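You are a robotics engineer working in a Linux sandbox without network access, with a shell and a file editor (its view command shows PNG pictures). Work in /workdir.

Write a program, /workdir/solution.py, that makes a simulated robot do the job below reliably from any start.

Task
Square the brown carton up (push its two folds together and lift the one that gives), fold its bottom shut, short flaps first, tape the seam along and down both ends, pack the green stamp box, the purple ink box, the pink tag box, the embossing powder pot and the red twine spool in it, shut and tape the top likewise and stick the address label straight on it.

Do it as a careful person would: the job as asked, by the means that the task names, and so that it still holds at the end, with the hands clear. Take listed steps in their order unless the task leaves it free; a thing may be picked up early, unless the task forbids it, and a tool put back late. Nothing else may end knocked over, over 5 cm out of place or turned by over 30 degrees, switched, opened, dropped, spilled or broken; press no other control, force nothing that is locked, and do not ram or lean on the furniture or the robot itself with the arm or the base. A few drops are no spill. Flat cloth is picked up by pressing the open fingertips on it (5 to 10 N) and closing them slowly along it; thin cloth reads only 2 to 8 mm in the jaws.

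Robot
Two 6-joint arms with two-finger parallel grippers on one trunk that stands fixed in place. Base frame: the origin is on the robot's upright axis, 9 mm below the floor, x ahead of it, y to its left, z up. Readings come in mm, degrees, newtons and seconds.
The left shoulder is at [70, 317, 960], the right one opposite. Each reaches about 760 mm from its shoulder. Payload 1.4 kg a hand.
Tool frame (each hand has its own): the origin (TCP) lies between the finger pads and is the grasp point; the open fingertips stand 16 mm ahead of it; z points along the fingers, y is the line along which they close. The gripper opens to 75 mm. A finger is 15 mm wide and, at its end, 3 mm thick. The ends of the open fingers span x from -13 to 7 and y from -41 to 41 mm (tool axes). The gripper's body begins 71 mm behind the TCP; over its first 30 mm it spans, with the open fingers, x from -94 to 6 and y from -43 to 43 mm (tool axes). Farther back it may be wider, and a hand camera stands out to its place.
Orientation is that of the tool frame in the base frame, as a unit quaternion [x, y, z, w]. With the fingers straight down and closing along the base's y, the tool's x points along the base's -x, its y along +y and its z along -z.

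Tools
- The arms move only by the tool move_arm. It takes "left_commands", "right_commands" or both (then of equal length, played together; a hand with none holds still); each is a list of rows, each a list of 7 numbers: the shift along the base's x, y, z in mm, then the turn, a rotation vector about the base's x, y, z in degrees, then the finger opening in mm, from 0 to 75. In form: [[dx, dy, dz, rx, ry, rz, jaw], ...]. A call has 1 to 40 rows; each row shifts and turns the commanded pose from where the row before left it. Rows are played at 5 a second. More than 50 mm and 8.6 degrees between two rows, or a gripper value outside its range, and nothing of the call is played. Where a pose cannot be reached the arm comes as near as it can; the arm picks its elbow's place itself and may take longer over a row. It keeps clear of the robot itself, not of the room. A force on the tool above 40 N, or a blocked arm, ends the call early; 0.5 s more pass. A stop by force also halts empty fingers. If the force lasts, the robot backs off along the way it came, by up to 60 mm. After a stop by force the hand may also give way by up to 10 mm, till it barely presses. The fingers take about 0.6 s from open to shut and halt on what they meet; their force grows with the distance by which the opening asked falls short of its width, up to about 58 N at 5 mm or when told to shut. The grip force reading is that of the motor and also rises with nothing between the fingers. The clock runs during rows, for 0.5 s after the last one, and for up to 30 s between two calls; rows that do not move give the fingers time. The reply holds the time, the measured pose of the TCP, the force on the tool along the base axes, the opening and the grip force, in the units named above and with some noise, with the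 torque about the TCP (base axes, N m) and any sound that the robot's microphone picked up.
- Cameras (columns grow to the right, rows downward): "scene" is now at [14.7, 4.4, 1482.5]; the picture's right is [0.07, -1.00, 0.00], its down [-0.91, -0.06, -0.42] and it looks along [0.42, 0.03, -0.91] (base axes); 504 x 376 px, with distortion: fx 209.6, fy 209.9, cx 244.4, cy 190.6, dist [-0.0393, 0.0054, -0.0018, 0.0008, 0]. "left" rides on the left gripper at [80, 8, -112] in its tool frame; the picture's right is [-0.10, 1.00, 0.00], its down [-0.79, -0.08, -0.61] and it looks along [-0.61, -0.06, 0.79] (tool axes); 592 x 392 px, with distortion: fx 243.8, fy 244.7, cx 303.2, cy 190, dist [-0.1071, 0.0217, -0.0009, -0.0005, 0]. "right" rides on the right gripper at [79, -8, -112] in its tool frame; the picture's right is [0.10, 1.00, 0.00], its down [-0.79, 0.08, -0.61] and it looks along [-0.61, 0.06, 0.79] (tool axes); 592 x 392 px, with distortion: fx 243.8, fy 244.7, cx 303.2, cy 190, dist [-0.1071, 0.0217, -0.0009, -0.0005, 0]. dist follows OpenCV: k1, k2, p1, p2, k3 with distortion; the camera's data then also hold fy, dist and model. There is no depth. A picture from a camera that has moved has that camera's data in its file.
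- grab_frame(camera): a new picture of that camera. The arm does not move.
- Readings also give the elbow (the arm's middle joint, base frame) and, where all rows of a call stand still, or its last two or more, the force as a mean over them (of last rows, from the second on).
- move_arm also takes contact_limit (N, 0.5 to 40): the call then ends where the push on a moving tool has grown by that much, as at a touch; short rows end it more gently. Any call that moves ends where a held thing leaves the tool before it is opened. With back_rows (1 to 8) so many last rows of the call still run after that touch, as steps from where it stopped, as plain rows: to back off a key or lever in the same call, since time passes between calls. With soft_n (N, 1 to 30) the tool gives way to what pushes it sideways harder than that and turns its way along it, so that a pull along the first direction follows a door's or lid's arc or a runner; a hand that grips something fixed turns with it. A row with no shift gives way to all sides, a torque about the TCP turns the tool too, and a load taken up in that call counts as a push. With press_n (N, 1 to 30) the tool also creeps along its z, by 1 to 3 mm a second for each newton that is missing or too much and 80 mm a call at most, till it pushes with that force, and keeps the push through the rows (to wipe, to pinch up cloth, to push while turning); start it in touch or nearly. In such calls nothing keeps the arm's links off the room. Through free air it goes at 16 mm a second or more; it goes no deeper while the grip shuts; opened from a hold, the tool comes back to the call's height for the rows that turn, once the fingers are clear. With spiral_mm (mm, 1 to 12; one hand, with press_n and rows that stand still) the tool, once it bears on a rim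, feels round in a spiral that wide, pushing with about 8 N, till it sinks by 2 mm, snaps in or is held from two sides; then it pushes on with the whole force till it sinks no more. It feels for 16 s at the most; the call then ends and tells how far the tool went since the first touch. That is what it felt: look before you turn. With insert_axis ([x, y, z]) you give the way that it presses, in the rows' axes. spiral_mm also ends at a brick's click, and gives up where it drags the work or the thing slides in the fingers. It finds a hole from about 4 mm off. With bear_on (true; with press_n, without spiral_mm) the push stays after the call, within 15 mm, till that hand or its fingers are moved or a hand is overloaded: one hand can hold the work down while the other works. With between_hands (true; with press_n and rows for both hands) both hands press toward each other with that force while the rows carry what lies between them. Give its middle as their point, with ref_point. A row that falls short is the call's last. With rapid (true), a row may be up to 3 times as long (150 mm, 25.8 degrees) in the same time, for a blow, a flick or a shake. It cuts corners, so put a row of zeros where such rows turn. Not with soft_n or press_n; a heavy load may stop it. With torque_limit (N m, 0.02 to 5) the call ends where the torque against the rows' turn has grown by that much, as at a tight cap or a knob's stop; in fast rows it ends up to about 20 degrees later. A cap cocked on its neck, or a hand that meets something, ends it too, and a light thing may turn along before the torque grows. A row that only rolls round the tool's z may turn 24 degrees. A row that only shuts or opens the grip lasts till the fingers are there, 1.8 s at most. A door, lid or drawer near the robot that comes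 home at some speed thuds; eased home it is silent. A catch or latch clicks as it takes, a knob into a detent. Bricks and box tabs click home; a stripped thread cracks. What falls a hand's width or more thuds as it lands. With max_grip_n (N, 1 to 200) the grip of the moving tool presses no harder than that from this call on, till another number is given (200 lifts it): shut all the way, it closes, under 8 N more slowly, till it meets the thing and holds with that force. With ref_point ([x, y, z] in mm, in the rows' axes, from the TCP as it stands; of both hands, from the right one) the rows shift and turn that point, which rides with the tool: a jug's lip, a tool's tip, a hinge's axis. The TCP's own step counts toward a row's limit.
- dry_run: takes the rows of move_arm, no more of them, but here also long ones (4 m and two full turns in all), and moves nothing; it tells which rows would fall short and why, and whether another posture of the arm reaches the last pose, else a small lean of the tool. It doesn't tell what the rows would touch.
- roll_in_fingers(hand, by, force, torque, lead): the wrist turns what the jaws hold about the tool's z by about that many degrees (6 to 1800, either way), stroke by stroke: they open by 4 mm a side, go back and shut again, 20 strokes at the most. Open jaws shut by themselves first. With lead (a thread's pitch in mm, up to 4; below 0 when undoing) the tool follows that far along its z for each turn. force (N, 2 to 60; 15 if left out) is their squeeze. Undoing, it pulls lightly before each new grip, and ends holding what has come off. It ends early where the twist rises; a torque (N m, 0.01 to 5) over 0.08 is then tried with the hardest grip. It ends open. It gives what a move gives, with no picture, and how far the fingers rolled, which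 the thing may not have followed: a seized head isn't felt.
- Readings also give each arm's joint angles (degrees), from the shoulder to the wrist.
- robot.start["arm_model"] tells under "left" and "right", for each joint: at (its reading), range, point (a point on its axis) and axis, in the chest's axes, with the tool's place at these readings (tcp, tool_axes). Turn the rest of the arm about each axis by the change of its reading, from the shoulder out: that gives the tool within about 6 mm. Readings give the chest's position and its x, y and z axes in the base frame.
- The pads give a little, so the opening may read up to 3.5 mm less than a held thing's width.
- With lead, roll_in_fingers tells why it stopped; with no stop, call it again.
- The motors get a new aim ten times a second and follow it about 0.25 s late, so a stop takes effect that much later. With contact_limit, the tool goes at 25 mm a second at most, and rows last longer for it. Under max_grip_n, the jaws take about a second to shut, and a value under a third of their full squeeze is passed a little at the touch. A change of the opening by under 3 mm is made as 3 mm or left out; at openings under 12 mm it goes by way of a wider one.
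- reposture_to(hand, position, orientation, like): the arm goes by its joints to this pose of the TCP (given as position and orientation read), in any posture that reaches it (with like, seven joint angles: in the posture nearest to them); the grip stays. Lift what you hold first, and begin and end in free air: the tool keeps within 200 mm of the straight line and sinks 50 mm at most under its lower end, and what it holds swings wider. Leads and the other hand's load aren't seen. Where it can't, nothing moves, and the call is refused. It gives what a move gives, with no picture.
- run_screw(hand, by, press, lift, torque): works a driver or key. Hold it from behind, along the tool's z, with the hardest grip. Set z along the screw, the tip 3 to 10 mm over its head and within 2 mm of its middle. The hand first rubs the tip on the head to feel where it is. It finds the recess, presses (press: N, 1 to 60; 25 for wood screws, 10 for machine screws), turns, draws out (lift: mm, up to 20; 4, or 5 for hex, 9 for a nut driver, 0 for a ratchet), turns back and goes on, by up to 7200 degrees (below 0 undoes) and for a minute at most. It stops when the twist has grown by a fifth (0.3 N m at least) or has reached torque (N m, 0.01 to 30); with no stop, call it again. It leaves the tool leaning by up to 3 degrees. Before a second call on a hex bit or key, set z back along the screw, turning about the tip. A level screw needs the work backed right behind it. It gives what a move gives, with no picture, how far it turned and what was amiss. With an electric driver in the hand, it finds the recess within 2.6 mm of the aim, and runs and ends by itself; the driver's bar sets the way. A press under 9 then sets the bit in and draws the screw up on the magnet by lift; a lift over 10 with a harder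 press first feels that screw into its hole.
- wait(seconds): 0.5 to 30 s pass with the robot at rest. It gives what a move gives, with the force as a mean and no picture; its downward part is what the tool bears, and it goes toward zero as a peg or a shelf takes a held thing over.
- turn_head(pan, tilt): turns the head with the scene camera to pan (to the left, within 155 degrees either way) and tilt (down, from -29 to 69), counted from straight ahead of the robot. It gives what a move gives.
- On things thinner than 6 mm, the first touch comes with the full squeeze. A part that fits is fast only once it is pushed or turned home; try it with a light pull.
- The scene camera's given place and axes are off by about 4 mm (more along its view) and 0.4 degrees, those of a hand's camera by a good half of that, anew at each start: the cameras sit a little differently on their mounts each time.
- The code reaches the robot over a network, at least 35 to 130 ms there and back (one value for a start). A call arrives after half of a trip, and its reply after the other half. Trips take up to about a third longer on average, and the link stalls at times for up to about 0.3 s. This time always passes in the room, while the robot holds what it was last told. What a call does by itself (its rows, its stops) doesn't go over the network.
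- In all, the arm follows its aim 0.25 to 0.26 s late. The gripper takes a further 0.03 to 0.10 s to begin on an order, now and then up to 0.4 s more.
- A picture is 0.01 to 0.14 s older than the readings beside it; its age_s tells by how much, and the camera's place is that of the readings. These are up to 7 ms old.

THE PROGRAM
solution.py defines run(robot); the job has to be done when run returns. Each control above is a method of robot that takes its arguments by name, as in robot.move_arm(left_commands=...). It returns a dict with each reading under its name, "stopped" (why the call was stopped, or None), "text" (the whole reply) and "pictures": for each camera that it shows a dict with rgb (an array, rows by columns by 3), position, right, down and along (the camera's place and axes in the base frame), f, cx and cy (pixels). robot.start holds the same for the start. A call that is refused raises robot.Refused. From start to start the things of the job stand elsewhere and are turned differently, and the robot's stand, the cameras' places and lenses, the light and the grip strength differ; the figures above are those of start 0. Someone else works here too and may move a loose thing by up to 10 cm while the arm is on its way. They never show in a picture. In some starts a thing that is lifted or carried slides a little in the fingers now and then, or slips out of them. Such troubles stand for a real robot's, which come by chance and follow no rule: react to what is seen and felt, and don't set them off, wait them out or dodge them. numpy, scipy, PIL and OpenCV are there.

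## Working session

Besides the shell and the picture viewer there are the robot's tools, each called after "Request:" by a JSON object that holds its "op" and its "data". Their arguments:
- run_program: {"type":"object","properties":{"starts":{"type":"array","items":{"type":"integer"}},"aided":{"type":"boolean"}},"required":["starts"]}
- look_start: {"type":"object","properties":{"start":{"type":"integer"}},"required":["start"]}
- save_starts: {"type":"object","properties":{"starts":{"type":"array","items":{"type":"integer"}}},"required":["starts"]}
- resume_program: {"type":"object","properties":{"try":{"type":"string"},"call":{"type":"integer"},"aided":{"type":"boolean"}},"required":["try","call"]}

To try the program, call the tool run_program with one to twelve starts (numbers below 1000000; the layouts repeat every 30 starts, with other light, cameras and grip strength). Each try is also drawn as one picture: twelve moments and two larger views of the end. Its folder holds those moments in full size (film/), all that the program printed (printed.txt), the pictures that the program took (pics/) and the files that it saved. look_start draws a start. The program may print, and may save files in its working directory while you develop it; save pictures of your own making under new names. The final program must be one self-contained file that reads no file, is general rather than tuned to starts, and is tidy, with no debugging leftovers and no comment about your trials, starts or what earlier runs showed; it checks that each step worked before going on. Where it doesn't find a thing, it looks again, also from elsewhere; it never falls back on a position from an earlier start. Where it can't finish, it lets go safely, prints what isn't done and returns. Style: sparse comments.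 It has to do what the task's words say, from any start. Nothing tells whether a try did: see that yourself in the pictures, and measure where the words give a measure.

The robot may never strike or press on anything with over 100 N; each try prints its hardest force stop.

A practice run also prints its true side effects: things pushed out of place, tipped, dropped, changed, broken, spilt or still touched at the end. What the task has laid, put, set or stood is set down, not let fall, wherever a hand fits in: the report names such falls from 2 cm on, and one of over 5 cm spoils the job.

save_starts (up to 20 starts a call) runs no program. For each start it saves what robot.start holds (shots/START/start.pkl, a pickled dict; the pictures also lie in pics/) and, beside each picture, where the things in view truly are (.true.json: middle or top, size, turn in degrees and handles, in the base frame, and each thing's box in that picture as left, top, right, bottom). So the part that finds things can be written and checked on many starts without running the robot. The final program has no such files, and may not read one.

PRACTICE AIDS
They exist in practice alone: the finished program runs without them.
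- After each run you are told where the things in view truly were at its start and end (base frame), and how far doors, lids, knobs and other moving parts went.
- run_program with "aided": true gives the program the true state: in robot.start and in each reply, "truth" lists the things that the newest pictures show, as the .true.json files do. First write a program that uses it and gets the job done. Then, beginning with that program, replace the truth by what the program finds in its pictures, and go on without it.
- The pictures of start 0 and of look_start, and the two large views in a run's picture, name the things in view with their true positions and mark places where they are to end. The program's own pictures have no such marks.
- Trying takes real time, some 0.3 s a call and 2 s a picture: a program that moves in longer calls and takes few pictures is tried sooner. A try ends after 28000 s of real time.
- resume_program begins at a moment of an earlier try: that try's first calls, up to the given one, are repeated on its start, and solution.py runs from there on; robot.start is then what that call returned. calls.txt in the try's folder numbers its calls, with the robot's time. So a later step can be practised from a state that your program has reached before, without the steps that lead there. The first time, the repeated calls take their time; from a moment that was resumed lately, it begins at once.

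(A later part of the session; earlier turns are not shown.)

```bash
cd /workdir && wc -l src/*.py
```

```text
  123 src/a_base.py
  123 src/b_kin.py
  226 src/c_bot.py
  181 src/d_calib.py
  219 src/e_fit.py
  112 src/f_things.py
  164 src/g_bench.py
  354 src/h_square.py
  151 src/i_tape.py
  149 src/j_pack.py
   57 src/k_label.py
   12 src/z_job.py
 1871 total
```

```bash
cd /workdir && cat src/a_base.py src/c_bot.py
```

```text
import itertools
import math
from functools import cached_property, partial

import cv2
import numpy as np
from scipy.linalg import block_diag
from scipy.optimize import least_squares
from scipy.sparse import coo_matrix
from scipy.sparse.csgraph import connected_components
from scipy.spatial.transform import Rotation

X, Y, Z = np.eye(3)


def vec(*v):
    return np.array(v, float)


def unit(v):
    return np.asarray(v, float) / np.linalg.norm(v)


def rot(axis, deg):
    return cv2.Rodrigues(unit(axis) * math.radians(deg))[0]


def from_rotvec(deg):
    return cv2.Rodrigues(np.radians(np.asarray(deg, float)))[0]


def to_rotvec(R):
    return np.degrees(Rotation.from_matrix(R).as_rotvec())


def wrap(deg, period=360.0):
    return (deg + period / 2) % period - period / 2


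def pose(p=(0, 0, 0), R=None):
    T = np.eye(4)
    T[:3, 3] = p
    if R is not None:
        T[:3, :3] = R
    return T


def inv(T):
    return pose(-T[:3, :3].T @ T[:3, 3], T[:3, :3].T)


def apply(T, p):
    return np.asarray(p, float) @ T[:3, :3].T + T[:3, 3]


def carried(T, balls):
    """Balls (centre and radius) as placed by one frame or many."""
    centres = balls[:, :3] @ np.swapaxes(T[..., :3, :3], -1, -2) + T[..., None, :3, 3]
    return np.concatenate([centres, 0 * centres[..., :1] + balls[:, 3:]], -1)


def shifted(T, d):
    return pose(T[:3, 3] + d, T[:3, :3])


def axes(z, x):
    """Tool axes with the fingers along z and the camera's side toward x."""
    z = unit(z)
    y = unit(np.cross(z, x))
    return np.column_stack([np.cross(y, z), y, z])


TIP = vec(0, 0, 16)
DOWN = axes(-Z, -X)


def tip_at(p, R, point=TIP):
    return pose(np.asarray(p, float) - R @ point, R)


def frame(x, y, z, yaw):
    s, c = sincos(yaw)
    entries = np.broadcast_arrays(c, -s, 0, x, s, c, 0, y, 0, 0, 1, z, 0, 0, 0, 1)
    return np.stack(entries, -1).reshape(entries[0].shape + (4, 4))


def turned(T, deg):
    return T @ pose(R=rot(Z, deg))


def azimuth(v):
    return math.degrees(math.atan2(v[1], v[0]))


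def heading(T):
    return azimuth(T[:3, 0])


def sincos(deg):
    return np.sin(np.radians(deg)), np.cos(np.radians(deg))


def turn_between(A, B):
    return to_rotvec(B[:3, :3] @ A[:3, :3].T)


def blend(A, B, s, point=TIP):
    R = from_rotvec(s * turn_between(A, B)) @ A[:3, :3]
    return tip_at((1 - s) * apply(A, point) + s * apply(B, point), R, point)


def norm(v):
    return np.linalg.norm(v, axis=-1)


def dot(a, b):
    return (a * b).sum(-1)


class Failed(Exception):
    pass


# ---------------------------------------------------------------- motion

STIFFNESS = np.radians(vec(80, 80, 80, 10, 10, 10))
NO_FORCE = np.zeros(3)
FRICTION = vec(0.12, 0.3, 0.28, 0.25, 0.25, 0.22)
FLEX = vec(0.03, 0.035, 0.025, 0.31, 0.7, 0.3)
BACKLASH = -vec(0.12, 0.02, 0, 0.01, 0.02, 0.01)


def detour(start, end, room, spread, wanted):
    """A short path that keeps the room wanted, or as much as its ends allow; and what it lacks of that."""
    s = np.linspace(0, 1, 21)
    bends = np.array([np.interp(s, (0, 0.25, 0.75, 1), shape) for shape in ((0, 1, 0, 0), (0, 0, 1, 0))]).T
    line = start + s[:, None] * (end - start)
    direct = room(line[None])[0]
    need = np.minimum(wanted, np.minimum(direct[0] + 2 * wanted * s, direct[-1] + 2 * wanted * (1 - s)))
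    best, lack, random = np.zeros((2, len(start))), need - direct, np.random.default_rng(0)
    for scale in (1, 1, 0.6, 0.4, 0.25, 0.15) if lack.max() > 0.15 * wanted else ():
        tries = best + scale * np.linspace(0, 1.3, 90)[:, None, None] * random.normal(0, spread, (90,) + best.shape)
        paths = line + bends @ tries
        lacks = np.maximum(need - room(paths), 0)
        i = (dot(lacks, lacks) + 20 * norm(np.diff(paths, axis=1) / spread).sum(1)).argmin()
        best, lack = tries[i], lacks[i]
    return line + bends @ best, lack.max()


def apart(balls, others):
    a, b = balls[..., :3], np.swapaxes(others[..., :3], -1, -2)
    squared = dot(a, a)[..., None] + (b * b).sum(-2)[..., None, :] - 2 * a @ b
    return (np.sqrt(abs(squared)) - balls[..., 3:] - others[..., None, :, 3]).min((-1, -2))


def clearance(balls, solids):
    return np.min([solid.gap(balls).min(-1) for solid in solids], 0)


class Arm:
    """The joints are springs: a force is made by aiming beyond the pose wanted."""

    def __init__(self, start, name):
        self.name, self.side = name, 1 if name == "left" else -1
        self.kin, self.told = Kinematics(start, name), Kinematics(start, name)
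        self.offset, self.trim, self.sense = np.zeros((3, 6))
        self.mount = np.eye(4)
        self.jaw = np.clip(start[name + "_width"], 0, 75)
        self.release()
        self.read(start)
        self.camera = inv(self.reading) @ camera_pose(start["pictures"][name])
        self.resync()

    def release(self):
        self.point, self.load, self.thing, self.held = TIP, (TIP, 0), None, None

    def hold(self, thing, grasp, point=None, load=(TIP, 0)):
        """The grasp, the working point and the weight's place are given in the thing's frame."""
        back, corners = inv(grasp), thing.corners[::1 + len(thing.corners) // 36]
        self.thing, self.grasp, self.hold_as = thing, grasp, partial(self.hold, thing, point=point, load=load)
        self.point, self.load = TIP if point is None else apply(back, point), (apply(back, load[0]), load[1])
        self.held = carried(back, np.pad(corners, ((0, 0), (0, 1)), constant_values=4))

    def read(self, reply):
        self.q = self.kin.angles(reply[self.name + "_joint angles"])
        self.reading = pose(reply[self.name + "_position"],
                            Rotation.from_quat(reply[self.name + "_orientation"]).as_matrix())
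        self.width = reply[self.name + "_width"]

    def resync(self):
        self.force = NO_FORCE
        self.sent, self.goal = self.reading, self.pose
        self.track = self.kin.solve(self.goal)[0]

    def effort(self, q, force):
        return self.kin.torque(q, self.point, force) + self.kin.torque(q, self.load[0], self.load[1] * Z)

    def misreading(self, q, effort, sense):
        return self.offset + BACKLASH * sense - FLEX * (self.kin.weight(q) + effort)

    @property
    def pose(self):
        true = self.q + self.misreading(self.q, self.effort(self.q, self.force), self.sense)
        return self.kin.fk(true) @ inv(self.told.fk(self.q)) @ self.reading

    @property
    def tip(self):
        return apply(self.pose, self.point)

    def bearing(self, p):
        return azimuth(np.asarray(p)[:2] - self.kin.base[:2])

    def balls(self, bare=False):
        return self.kin.balls(self.kin.solve(self.pose)[0], self.width, None if bare else self.held)

    def mirrored(self, q):
        return vec(*q) * (-self.side, 1, 1, 1, -self.side, -self.side)

    def room(self, q, solids, other=None, jaw=None):
        """Millimetres between the arm in these postures and the solids or the other arm's balls."""
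        balls = self.kin.balls(q, self.jaw if jaw is None else jaw, self.held)[..., 6:, :]
        return np.minimum(clearance(balls, solids), np.inf if other is None else apart(balls, other) - 10)

    def command(self, T, force):
        """The pose to send so that the tool comes to rest at T, pushing with this force."""
        kin = self.kin
        q = kin.solve(kin.nearest(T, self.point))[0]
        self.sense = np.clip(self.sense + (q - self.track) / 0.15, -1, 1)
        self.track = q
        effort = self.effort(q, force)
        aim = q - self.misreading(q, effort, self.sense) + effort / STIFFNESS + FRICTION * self.sense + self.trim
        low = np.maximum(kin.low + 0.5, (-180, -180, 20, -180, -180, -180))
        return self.told.fk(np.clip(aim, low, kin.high - 0.5))


class Bot:
    def __init__(self, robot):
        self.robot = robot
        self.arms = self.left, self.right = Arm(robot.start, "left"), Arm(robot.start, "right")
        self.mount = np.eye(4)
        self.heard = ""

    def call(self, name, **arguments):
        try:
            reply = getattr(self.robot, name)(**arguments)
        except self.robot.Refused as refusal:
            raise Failed(f"{name} was refused: {refusal}")
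        if "left_position" in reply:
            for arm in self.arms:
                arm.read(reply)
        self.heard += str(reply.get("heard", ""))
        for arm in self.arms:
            if arm.thing and arm.width < min(np.ptp(arm.thing.corners, axis=0).min() - 2, 8):
                raise self.lose(arm)
        return reply

    def lose(self, arm):
        thing = arm.thing
        thing.values[:2] = (arm.pose @ inv(arm.grasp))[:2, 3]
        arm.release()
        for arm in self.arms:
            arm.resync()
        return Failed(f"the {thing.name} slipped out of the fingers")

    def move(self, paths, speed=35, turn=6.5, jaw=None, **options):
        """Plays waypoints (a pose, or a pose and a force) for one arm or both. False if it ended early."""
        length = max(map(len, paths.values()))
        ways = {}
        for arm, path in paths.items():
            way = [(arm.goal, arm.force)] + [w if isinstance(w, tuple) else (w, NO_FORCE) for w in path]
            ways[arm] = way + way[-1:] * (length + 1 - len(way))
            arm.jaw = arm.jaw if jaw is None else jaw
        rows = []
        for i in range(length):
            legs = {arm: way[i] + way[i + 1] for arm, way in ways.items()}
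            n = math.ceil(max(max(norm(B[:3, 3] - A[:3, 3]) / speed, norm(turn_between(A, B)) / turn,
                                  norm(g - f) / 2.5, 1) for A, f, B, g in legs.values()) - 0.01)
            for s in np.arange(1, n + 1) / n:
                for arm, (A, f, B, g) in legs.items():
                    arm.goal, arm.force = blend(A, B, s, arm.point), f + s * (g - f)
                rows += self.rows_to({arm: arm.command(arm.goal, arm.force) for arm in legs})
        for i in range(0, len(rows), 40):
            reply = self.call("move_arm", **options,
                              **{arm.name + "_commands": [row[arm] for row in rows[i:i + 40]] for arm in paths})
            if reply["stopped"] or "as far as the arm can" in reply["text"] or "would meet" in reply["text"]:
                for arm in paths:
                    arm.resync()
                return False
        return True

    @staticmethod
    def rows_to(commands):
        steps = {arm: np.r_[T[:3, 3] - arm.sent[:3, 3], turn_between(arm.sent, T)] for arm, T in commands.items()}
        n = math.ceil(max(max(norm(step[:3]) / 49, norm(step[3:]) / 8.5, 0.5) for step in steps.values()))
        for arm, T in commands.items():
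            arm.sent = T
        return [{arm: [*map(float, step / n), float(arm.jaw)] for arm, step in steps.items()}] * n

    def go(self, arm, *path, **options):
        return self.move({arm: path}, **options)

    def both(self, path_of, **options):
        return self.move({arm: path_of(arm) for arm in self.arms}, **options)

    def grip(self, arm, jaw, **options):
        self.go(arm, *[(arm.goal, arm.force)] * 2, jaw=jaw, **options)
        return arm.width

    def settle(self, *arms, times=2):
        """Takes out what friction and load leave between the goal and the pose reached."""
        for _ in range(times):
            for arm in arms:
                miss = arm.track - arm.kin.solve(arm.pose)[0]
                beyond = miss * arm.sense < 0
                arm.trim = arm.trim + np.where(beyond, miss - np.clip(miss, -FRICTION, FRICTION), miss)
                arm.sense = np.where(beyond & (abs(miss) > 0.12), np.sign(miss), arm.sense)
            self.move({arm: [arm.goal] for arm in arms})

    def travel(self, goals, solids, jaw=None):
        """Moves one arm or both to free poses, by the joints and around what is in the way."""
        def room(q):
            limits = np.minimum(q - arm.kin.low, arm.kin.high - q).min(-1)
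            return np.minimum(arm.room(q, solids, other), 10 * np.minimum(limits, q[..., 2] - 28))

        plans = []
        for order in itertools.permutations(goals):
            paths, worst = {}, 0
            other = next((arm.balls() for arm in self.arms if arm not in goals), None)
            for arm in order:
                end = arm.kin.solve(arm.kin.nearest(goals[arm], arm.point))[0]
                paths[arm], lack = detour(arm.track, end, room, vec(10, 14, 18, 18, 14, 20), 25)
                other, worst = arm.kin.balls(paths[arm], arm.jaw, arm.held), max(worst, lack)
            plans.append((worst, paths))
            if worst < 8:
                break
        worst, paths = min(plans, key=lambda plan: plan[0])
        if worst > 24:
            raise Failed("there is no free way for the arm")
        ways = {arm: arm.kin.fk(path) for arm, path in paths.items()}
        rows = np.max([[max(norm(B[:3, 3] - A[:3, 3]) / 42, norm(turn_between(A, B)) / 7.5, 1e-3) for A, B in zip(way, way[1:])]
                       for way in ways.values()], 0)
        pace = np.r_[0.4, np.ones(int(rows.sum())), 0.5, 0.2]
        stops = np.interp(pace.cumsum() / pace.sum(), np.r_[0, rows.cumsum() / rows.sum()], range(21))
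        for arm in paths:
            arm.trim = 0 * arm.trim
        return self.move({arm: list(arm.kin.fk(np.array([np.interp(stops, range(21), q) for q in path.T]).T))
                          for arm, path in paths.items()}, 49, 8.5, jaw)
```

```bash
cd /workdir && cat src/e_fit.py src/f_things.py src/g_bench.py
```

```text
# ---------------------------------------------------------------- fitting shapes to pictures

HUES = {"brown": (33, 20, 0.19), "amber": (37, 16, 0.72), "red": (2, 15, 0.6),
        "green": (95, 32, 0.2), "purple": (-87, 24, 0.2), "pink": (-35, 22, 0.2)}
CUBE = np.array(list(itertools.product((-1, 1), repeat=3)), float)
DRUM = np.array([(*sincos(a), z) for a in range(0, 360, 12) for z in (-1, 1)])


def ramp(x, width):
    return np.clip(0.5 + x / width, 0, 1)


def grid(*ranges):
    return np.array(list(itertools.product(*ranges)), float)


def lookup(image, pixels, method=cv2.INTER_LINEAR):
    flat = np.float32(pixels).reshape(len(pixels), -1, 2)
    return cv2.remap(image, flat, None, method, borderMode=cv2.BORDER_REPLICATE).reshape(pixels.shape[:-1] + image.shape[2:])


class Colours(dict):
    """How much each pixel of a picture looks like a named colour, or any of several, from 0 to 1."""

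    def __init__(self, rgb):
        self.log = np.log(cv2.GaussianBlur(np.float32(rgb), (0, 0), 0.7) + 4)
        red, green, blue = np.moveaxis(self.log, -1, 0)
        chroma, light = red - (green + blue) / 2 + 0.866j * (green - blue), self.log.mean(-1)
        grey = (abs(chroma - 0.05) < 0.25) & (light >= np.percentile(light, 40))
        if grey.any():
            chroma -= np.median(chroma[grey].real) + 1j * np.median(chroma[grey].imag)
            light -= np.median(light[grey])
        self.hue, self.strength, self.light = np.angle(chroma, deg=True), abs(chroma), light

    def __missing__(self, name):
        if " " in name:
            image = np.max([self[part] for part in name.split()], 0)
        elif name in HUES:
            hue, width, strength = HUES[name]
            image = ramp(width - abs(self.hue - hue), 10) * ramp(self.strength - strength, 0.14)
        else:
            shade = ramp(self.light + 0.05, 1.1) if name == "white" else ramp(-0.55 - self.light, 0.6)
            image = ramp(0.29 - self.strength, 0.15) * shade
        self[name] = np.float32(image)
        return self[name]


class Solid:
    def __init__(self, T, centre, size, colour="brown", form=CUBE):
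        self.pose, self.half, self.colour, self.form = T @ pose(centre), vec(*size) / 2, colour, form
        self.corners = apply(self.pose, form * self.half)

    def entry(self, eye, points):
        """How far along each line from the eye to a point the solid begins; infinite if it is missed."""
        back = inv(self.pose)
        half = self.half * (1 if self.form is CUBE else vec(0.85, 0.85, 1))
        origin, way = apply(back, eye), (points - eye) @ back[:3, :3].T + 1e-9
        near, far = ((-np.sign(way) * half - origin) / way).max(-1), ((np.sign(way) * half - origin) / way).min(-1)
        return np.where((near < far) & (far > 0), near, np.inf)

    def gap(self, balls):
        local = abs(apply(inv(self.pose), balls[..., :3]))
        if self.form is DRUM:
            local[..., 0], local[..., 1] = norm(local[..., :2]), 0
        outside = local - self.half
        return norm(np.maximum(outside, 0)) + np.minimum(outside.max(-1), 0) - balls[..., 3]


class Outline:
    """Points on the visible edges of some solids, and the edges that a picture has across each of them."""

    def __init__(self, view, solids, reach=None, only=None):
        self.view = view
        corners, rows, first = np.vstack([solid.corners for solid in solids]), [], 0
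        local = (corners - view.eye) @ axes(corners.mean(0) - view.eye, X + Y)
        flat = np.float32(500 * local[:, :2] / np.maximum(local[:, 2:], 1))
        for k, solid in enumerate(solids):
            hull = first + cv2.convexHull(flat[first:first + len(solid.corners)], returnPoints=False)[:, 0]
            first += len(solid.corners)
            for a, b in zip(hull, np.roll(hull, -1)) if solid.colour and only in (None, k) else ():
                n = round(norm(corners[a] - corners[b]) / np.clip(solid.half.max() / 10, 3, 7))
                rows += [(k, a, b, 2 * i + 1, 2 * n) for i in range(n)]
        owner, a, b, share, whole = np.array(rows, int).reshape(-1, 5).T
        edge = corners[b] - corners[a]
        points = corners[a] + edge * (share / whole)[:, None]
        outward = np.cross(edge, points - view.eye)
        outward /= norm(outward)[:, None]
        inner = np.zeros(len(points), bool)
        seen = view.sees(points) if reach else ~inner
        for k, solid in enumerate(solids):
            seen &= (owner == k) | (solid.entry(view.eye, points + 0.3 * outward) > 1)
            alike = np.array([other.colour == solid.colour for other in solids])[owner]
            inner |= alike & np.isfinite(solid.entry(view.eye, points + 6 * outward))
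        self.ends, self.share = (a[seen], b[seen]), (share / whole)[seen, None]
        self.outward, self.inner, self.owner, self.points = outward[seen], inner[seen], owner[seen], points[seen]
        if reach:
            self.pixel = norm(self.points - view.eye) / view.K[0, 0]
            self.offsets = np.linspace(-1, 1, 81) * (reach + 3 * self.pixel[:, None])
            self.strength = self.edges(solids, edge[seen] / norm(edge[seen])[:, None]) if seen.any() else self.offsets

    def edges(self, solids, along):
        view = self.view
        centre = view.project(self.points)[:, None]
        across, along = (view.project(self.points + way)[:, None] - centre for way in (self.outward, along))
        line = centre + self.offsets[..., None] * across
        across, along = across / norm(across)[..., None], along / norm(along)[..., None]
        steps = [side * lookup(view.colours.log, line + 0.7 * side * across + shift * along, cv2.INTER_CUBIC)
                 for side in (-1, 1) for shift in (-1.2, 0, 1.2)]
        contrast = norm(sum(steps)) / 3
        sharp = contrast * np.exp(lookup(view.colours.light, line))
        peak = np.pad((sharp[:, 1:-1] > sharp[:, :-2]) & (sharp[:, 1:-1] >= sharp[:, 2:]), ((0, 0), (1, 1)))
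        likely = np.zeros(contrast.shape)
        for k in set(self.owner):
            own, image = self.owner == k, view.colours[solids[k].colour]
            likely[own] = lookup(image, (line - 2 * across)[own]) - lookup(image, (line + 2 * across)[own])
        likely = np.where(self.inner[:, None], 0.7 * (1 - abs(likely)), np.clip(1.5 * likely, 0.1, 1))
        return peak * likely * contrast ** 2 / (contrast ** 2 + 0.1 ** 2)

    def shift(self, solids):
        corners = np.vstack([solid.corners for solid in solids])
        return dot((1 - self.share) * corners[self.ends[0]] + self.share * corners[self.ends[1]] - self.points, self.outward)

    def support(self, slack=1.5):
        return (self.strength * np.exp(-0.5 * (self.offsets / (slack + 0.6 * self.pixel[:, None])) ** 2)).max(1)


def refine(views, shape, guess, spread, slack=6):
    """The parameters near the guess with which the shape's edges lie on the pictures' edges."""
    guess, spread = vec(*guess), vec(*spread) + 1e-6
    values = guess.copy()
    for slacks in ((slack, slack, slack * 0.7, slack * 0.5), (slack * 0.5, slack * 0.35, slack * 0.25, 1), (1, 0.8, 0.8)):
        solids = shape(values)
        outlines = [Outline(view, solids, 2.5 * slacks[0]) for view in views]
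        nudged = [shape(values + 0.1 * step) for step in np.eye(len(values))]
        slopes = 10 * np.array([np.concatenate([o.shift(moved) for o in outlines]) for moved in nudged]).T
        offsets, strength, pixel = (np.concatenate([getattr(o, name) for o in outlines]) for name in ("offsets", "strength", "pixel"))
        change = 0 * values
        for wide in slacks:
            variance = wide ** 2 + (0.5 * pixel) ** 2
            pull = strength * np.exp(-0.5 * (offsets - (slopes @ change)[:, None]) ** 2 / variance[:, None])
            total = pull.sum(1)
            weighted = slopes.T * (0.2 * total / (total + 0.3) / variance)
            change = np.linalg.solve(weighted @ slopes + np.diag(spread ** -2),
                                     weighted @ (dot(pull, offsets) / (total + 1e-9)) + (guess - values) / spread ** 2)
        values = values + change
    return values


def agreement(views, solids):
    """The share of the solids' silhouette that the pictures confirm, as a geometric mean over their colours."""
    outlines = [Outline(view, solids, 4) for view in views]
    support = np.concatenate([o.support()[~o.inner] for o in outlines])
    colours = np.array([solids[k].colour for o in outlines for k in o.owner[~o.inner]], str)
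    shares = [support[colours == c].sum() / (np.sum(colours == c) + 6) for c in {solid.colour for solid in solids} if c]
    return np.prod(shares) ** (1 / len(shares))


class Thing:
    """Something whose place is kept as values (x, y, z, yaw and more) and found again in pictures."""

    def __init__(self, name, parts, values, step, period=180, need=0.4):
        self.name, self.parts, self.values = name, parts, vec(*values)
        self.step, self.period, self.need = step, period, need
        self.spread = vec(10, 10, 2, 6 if period else 0)

    def shape(self, values):
        return self.parts(frame(*values[:4]))

    @property
    def frame(self):
        return frame(*self.values[:4])

    @property
    def solids(self):
        return self.shape(self.values)

    bulk = solids

    @cached_property
    def corners(self):
        return np.vstack([solid.corners for solid in self.parts(np.eye(4))])

    def moved(self, x, y, yaw):
        return self.values + np.pad([x, y, 0, yaw], (0, len(self.values) - 4))

    def contrast(self, view, solids, shifts):
        """For each shift, how much more the solids' colours show just inside their silhouette than just outside."""
        outline, shares = Outline(view, solids), []
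        for colour in {solid.colour for solid in solids} - {None}:
            own = np.flatnonzero(np.array([solid.colour == colour for solid in solids])[outline.owner] & ~outline.inner)
            own = own[::1 + len(own) // 60]
            if len(own):
                image = np.where(view.clear, view.colours[colour], np.float32(np.nan))
                inside, outside = (lookup(image, view.project(shifts[:, None] + outline.points[own] + d * outline.outward[own]))
                                   for d in (-0.7 * self.step, 0.7 * self.step))
                shares.append(np.nan_to_num(inside * (1 - 0.7 * outside), nan=0.25).mean(1))
        return np.prod(shares, 0) ** (1 / max(len(shares), 1))

    def candidates(self, views, reach, turn):
        steps = self.step * np.arange(-(reach // self.step), reach // self.step + 1)
        shifts = grid(steps, steps, [0])
        radius = max(norm(solid.corners[:, :2] - self.values[:2]).max() for solid in self.solids)
        turn = min(turn, self.period / 2)
        yaws = np.linspace(-turn, turn, 1 + 2 * math.ceil(turn * radius / (90 * self.step)))
        scores = np.array([sum(self.contrast(view, self.shape(self.moved(0, 0, yaw)), shifts) for view in views) for yaw in yaws])
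        for _ in range(3):
            i, j = np.unravel_index(scores.argmax(), scores.shape)
            yield self.moved(*shifts[j, :2], yaws[i])
            scores[max(i - 1, 0):i + 2, norm(shifts - shifts[j]) < 1.5 * self.step] = -1

    def fit(self, views, reach=110, turn=40):
        """Looks for it near where it was; False, and nothing changed, if the pictures don't show it."""
        fits = [refine(views, self.shape, guess, self.spread, self.step / 2) for guess in self.candidates(views, reach, turn)]
        self.score, best = max((agreement(views, self.shape(values)), i) for i, values in enumerate(fits))
        if self.score > self.need:
            self.values = fits[best]
        return self.score > self.need


# ---------------------------------------------------------------- the things

BOARD, FLAP, HALF_LENGTH, HALF_WIDTH, HALF_HEIGHT = 3.2, 76, 106.6, 76.6, 50.5


def flat_shape(T):
    """The flat carton about its middle on the table; the fold that gives is at +x."""
    lift = rot(Y, -2)
    panels = (T @ pose((-75, 0, 1.6)), 210), (T @ pose((105, 0, 4.2), lift), 150), \
             (T @ pose((-105, 0, 7.5), lift), 150), (T @ pose((75, 0, 10.1)), 210)
    return [Solid(P, (0, 0, 0), size) for P, length in panels
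            for size in ((length, 101, BOARD), (length - 4, 253 if length > 200 else 246, BOARD))]


def slit_darkness(views, T, x):
    points = apply(T, grid((-110, -90, -70, 70, 90, 110), x + np.arange(-9, 10), [11])[:, (1, 0, 2)]).reshape(6, -1, 3)
    light = np.vstack([lookup(view.colours.light, view.project(points))[view.sees(points).all(1)] for view in views])
    return np.mean(np.median(light, 1) - light.min(1))


def gun_shape(T):
    """About the middle of the handle; x toward the roller, y toward the roll."""
    return [Solid(T, (5, 0, 0), (130, 21, 35), "red"), Solid(T, (129, 26, 0), (110, 110, 48), "amber", DRUM),
            Solid(T, (129, 26, 0), (75, 75, 50), "red", DRUM), Solid(T, (234.5, -32.5, 0), (24, 24, 52), "dark", DRUM),
            Solid(T, (150, -3, -27), (190, 50, 3), None)]


def label_shape(T):
    return [Solid(T, (0, 0, 0), (114, 76, 0.4), "white")]


def feeder_shape(T):
    """About the label's middle; the end that stands out over the feeder is at -x."""
    return label_shape(T) + [Solid(T, (31, 0, -38.5), (108, 116, 75), "dark")]


def tray_shape(T):
    return [Solid(T, (0, 0, 5), (170, 280, 10))]


def box_shape(size, colour, T):
    length, width, height = size
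    return [Solid(T, height / 2 * Z, size, colour + " white"), Solid(T, height * Z, (length, 0.38 * width, 0.3), colour)]


def pot_shape(T):
    return [Solid(T, 14 * Z, (40, 40, 28), None, DRUM), Solid(T, 33 * Z, (41, 41, 10), "dark", DRUM)]


def spool_shape(T):
    return [Solid(T, 20 * Z, (37, 37, 34), "red", DRUM), Solid(T, 38.5 * Z, (40, 40, 3), "brown", DRUM)]


class Carton(Thing):
    """The squared carton. Its x runs along the seam; its upper flaps are those at +x, +y, -x and -y."""

    def __init__(self, place):
        super().__init__("carton", None, (*place, 0, 0, 0, 0), 12, need=0.27)
        self.lying, self.bottom_shut, self.table = True, False, place[2]

    def shape(self, values):
        height = HALF_WIDTH * sincos(values[4])[1] + BOARD / 2 if self.lying else HALF_HEIGHT + (4 if self.bottom_shut else FLAP)
        T, skew = frame(*values[:4]) @ pose(height * Z, rot(X, -90 * self.lying)), rot(Z, values[4])
        flaps, rest = [], []
        for i, angle in enumerate(values[5:]):
            wall = T @ pose(R=rot(Z, 90 * i)) @ (pose(skew @ X * HALF_WIDTH) if i % 2 else pose(X * HALF_LENGTH, skew))
            width, half = (210, HALF_HEIGHT) if i % 2 else (150, HALF_HEIGHT - BOARD)
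            size = BOARD, width - 4, FLAP
            flaps.append(Solid(wall @ pose(half * Z, rot(Y, -angle)), FLAP / 2 * Z, size))
            rest.append(Solid(wall @ pose(-half * Z, rot(Y, 90 * self.bottom_shut)), -FLAP / 2 * Z, size))
            rest.append(Solid(wall, (0, 0, 0), (BOARD, width, 2 * half)))
        return flaps + rest

    @property
    def skew(self):
        return self.values[4]

    @property
    def flaps(self):
        return self.values[5:]

    @property
    def rim(self):
        return self.table + 2 * HALF_HEIGHT + (4 if self.bottom_shut else FLAP)

    @property
    def bulk(self):
        solids = self.solids
        corners = apply(inv(self.frame), np.vstack([solid.corners for solid in solids[4:]]))
        return solids[:4] + [Solid(self.frame, (corners.min(0) + corners.max(0)) / 2, np.ptp(corners, axis=0))]

    def scan_flap(self, views, i):
        def score(angle):
            solids = self.shape(np.where(np.arange(9) == 5 + i, angle, self.values))
            outlines = [Outline(view, solids, 5, only=i) for view in views]
            return sum((o.support(2) - np.where(o.inner, 0.2, 0.35)).sum() for o in outlines) - abs(angle - self.flaps[i]) / 8

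        self.flaps[i] = max(np.arange(-70, 96, 5), key=score)

    def fit(self, views, reach=110, turn=40, loose=()):
        self.spread = np.r_[10, 10, 1, 6, 1.5 if self.bottom_shut else 5, [10 if i in loose else 1.5 for i in range(4)]]
        before, self.values[2] = self.values, self.table
        if super().fit(views, reach, turn):
            for i in loose:
                self.scan_flap(views, i)
            self.values = refine(views, self.shape, self.values, self.spread, 3)
            self.score = agreement(views, self.solids)
        if self.score <= 0.45:
            self.values = before
        return self.score > 0.45


# ---------------------------------------------------------------- the bench

PARKED = 0, -12, 75, 80, 55, 60
SURVEY = [(0, -5, 130, 45, 55, -70), (0, 35, 80, 70, 50, -100), (20, -10, 135, -5, 15, -95), (20, 0, 80, 60, 20, -90),
          (15, 35, 45, 70, -20, -65), (40, 0, 110, 35, -45, -100), (20, 35, 95, 15, -30, -95), (45, 15, 140, -25, -50, -55),
          (20, 10, 95, 50, 0, 0), (0, -20, 115, 65, 0, 0), (0, 25, 50, 80, 40, 20), (35, 10, 60, 75, -10, 40),
          (25, 45, 60, 65, -25, 65), (30, -5, 140, -5, -15, 90), (15, 35, 100, -10, 25, 55), (5, 5, 145, -30, 40, 80),
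          (10, 30, 80, 25, 50, 100), (5, -10, 120, 35, 55, 90)]
ROBOT_BODY = [Solid(np.eye(4), (0, 0, 800), (304, 820, 150)), Solid(np.eye(4), (-20, 0, 1200), (130, 130, 800))]
BOXES = {"green": ("green stamp box", (66, 46, 30)), "purple": ("purple ink box", (70, 38, 26)),
         "pink": ("pink tag box", (62, 42, 22))}
FREE_DEPTH = 435


def table_edge(views, z):
    """A frame on the table's front edge, with x pointing into the table."""
    lines = grid(np.arange(170, 440, 4), np.arange(-25, 25.1, 0.5))
    s, c = sincos(lines[:, 1:])
    along, score = np.arange(-280, 420, 20), 0
    for view in views:
        def plain(depth):
            points = np.stack([lines[:, :1] + depth * c - along * s, depth * s + along * c, 0 * along * c + z], -1)
            return np.where(ROBOT_BODY[0].entry(view.eye, points - 6 * X) < 1, np.nan, lookup(image, view.project(points)))

        colours = view.colours
        image = np.float32(np.where(view.clear, colours.light - colours.strength, np.nan))
        inside = plain(5)
        score += np.nan_to_num(np.clip(inside - plain(-5) - abs(inside - plain(16)), 0, 0.25)).mean(1)
    x, yaw = lines[score.argmax()]
    return frame(x, 0, z, yaw)


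class Bench(Bot):
    """The robot with what it knows of the table and the things on it."""

    def __init__(self, robot):
        super().__init__(robot)
        self.things, self.fixed, self.top = [], ROBOT_BODY, Solid(np.eye(4), (700, 0, 720), (1000, 2000, 200))

    def look(self, *cameras):
        names = [getattr(camera, "name", camera) for camera in cameras or ("scene", *self.arms)]
        return [View(self, name, self.call("grab_frame", camera=name)["pictures"][name]) for name in names]

    def obstacles(self, *ignored):
        ignored += self.left.thing, self.right.thing
        return self.fixed + [solid for thing in self.things if thing not in ignored for solid in thing.bulk]

    def reach(self, goals, jaw=None):
        if not any(self.travel(goals, self.obstacles() + [self.top], jaw) for _ in range(2)):
            raise Failed("the arm was stopped on its way")

    def reach_both(self, goal_of, jaw=0):
        self.reach({arm: goal_of(arm) for arm in self.arms}, jaw)

    def park(self, *arms):
        self.reach({arm: arm.kin.fk(arm.mirrored(PARKED)) for arm in arms or self.arms})

    def find(self, thing, *cameras, **options):
        """Finds a thing again; if it isn't seen near its place, with the arms out of the way and the head turned."""
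        if thing.fit(self.look(*cameras), **options):
            return
        self.both(lambda arm: [shifted(arm.goal, 70 * Z)], speed=20)
        self.park()
        for pan in 0, 25, -25:
            self.call("turn_head", pan=pan, tilt=55)
            views = self.look()
            self.call("turn_head", pan=0, tilt=55)
            if thing.fit(views, 200, 180):
                return
        raise Failed(f"the {thing.name} is not to be seen")

    def approach(self, thing, hover, *cameras, jaw=0):
        """Brings the hands near a thing, and follows it if it turns out to lie elsewhere."""
        for _ in range(4):
            before = thing.frame
            self.reach(hover(), jaw)
            self.find(thing, *cameras)
            if norm((thing.frame - before)[:2, 3]) < 12 and norm(turn_between(before, thing.frame)) < 6:
                return
        raise Failed(f"the {thing.name} does not stay in place")

    def gauge(self, arm, droop=2):
        """Measures how the held thing lies in the fingers."""
        def lie(slip):
            return T @ pose(slip[:3], from_rotvec(slip[3:])) @ inv(arm.grasp)

        def shape(slip):
            return arm.thing.parts(lie(slip))

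        views, T = self.look(), arm.pose
        slips = [refine(views, shape, vec(0, 0, 0, 0, turn, 0), vec(5, 1, 5, droop, 5, 2), 7) for turn in (0, -6, 6)]
        score, best = max((agreement(views, shape(slip)), i) for i, slip in enumerate(slips))
        log("  gauge", score, slips[best]); snap(views, shape(slips[best]))
        if score > 0.35:
            arm.hold_as(inv(lie(slips[best])) @ T)
        return score > 0.35

    def insist(self, action, *arguments):
        for last in False, False, False, True:
            try:
                return action(*arguments)
            except Failed as trouble:
                log("  TROUBLE", trouble)
                if last:
                    raise

    def depth(self, points):
        return apply(inv(self.edge), points[..., :3])[..., 0]

    def survey(self):
        self.call("turn_head", pan=0, tilt=55)
        views = []
        for posture in SURVEY:
            self.reach_both(lambda arm: arm.kin.fk(arm.mirrored(posture)))
            views += self.look(*self.arms)
        self.park()
        views += self.look()
        calibrate(self, views)
        for arm in self.arms:
            arm.goal = arm.pose
            arm.track = arm.kin.solve(arm.goal)[0]
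        self.take_stock(views)

    def take_stock(self, views):
        def best_for(thing, count):
            corners = np.vstack([solid.corners for solid in thing.solids])
            return sorted(views, key=lambda v: v.sees(corners) @ ((corners - v.eye)[:, 2] / norm(corners - v.eye) ** 2))[:count]

        def discover(thing, first, reach):
            if not thing.fit(first, reach, 180) and not thing.fit(best_for(thing, 6), reach + 80, 180):
                raise Failed(f"the {thing.name} is not to be seen")
            self.things.append(thing)
            return thing

        def measure(thing):
            thing.values = refine(best_for(thing, 8), thing.shape, thing.values, thing.spread + (0, 0, 8, 0), 5)

        scene = [view for view in views if not view.arm]
        self.carton = flat = discover(Thing("carton", flat_shape, (460, 80, 740, -90), 14), scene, 300)
        measure(flat)
        if slit_darkness(best_for(flat, 8), flat.frame, 30) > slit_darkness(best_for(flat, 8), flat.frame, -30):
            flat.values[3] += 180
        measure(flat)
        x, y, self.table = flat.values[:3]
        self.gun = discover(Thing("tape gun", gun_shape, (x - 80, y - 300, self.table + 29, 0), 10), scene, 220)
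        self.feeder = discover(Thing("label feeder", feeder_shape, (x + 40, y - 460, self.table + 76, 0), 10), scene, 220)
        self.tray = discover(Thing("tray", tray_shape, (x, y + 350, self.table, 0), 12), scene, 240)
        on_tray, close = self.tray.values + (0, 0, 6, 0), scene + best_for(self.tray, 3)
        self.boxes = [discover(Thing(name, partial(box_shape, size, colour), on_tray, 6), close, 150)
                      for colour, (name, size) in BOXES.items()]
        self.drums = [discover(Thing("embossing powder pot", pot_shape, on_tray, 5, 0), close, 150),
                      discover(Thing("red twine spool", spool_shape, on_tray, 5, 0, 0.15), close, 150)]
        for thing in self.gun, self.feeder:
            measure(thing)
        self.fence(table_edge(scene + best_for(flat, 3), self.table))

    def fence(self, edge):
        """Keeps the arms off the table, its far part and whatever lies beyond the label feeder."""
        self.edge, side = edge, apply(inv(edge), self.feeder.values[:3])[1] - 160
        self.top = Solid(edge, (500, 0, -100), (1000, 3000, 200))
        self.fixed = ROBOT_BODY + [Solid(edge @ pose(FREE_DEPTH * X, rot(Y, 12)), (100, 0, 150), (200, 3000, 400)),
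                                   Solid(edge, (0, side - 100, 0), (3000, 200, 3000))]
```

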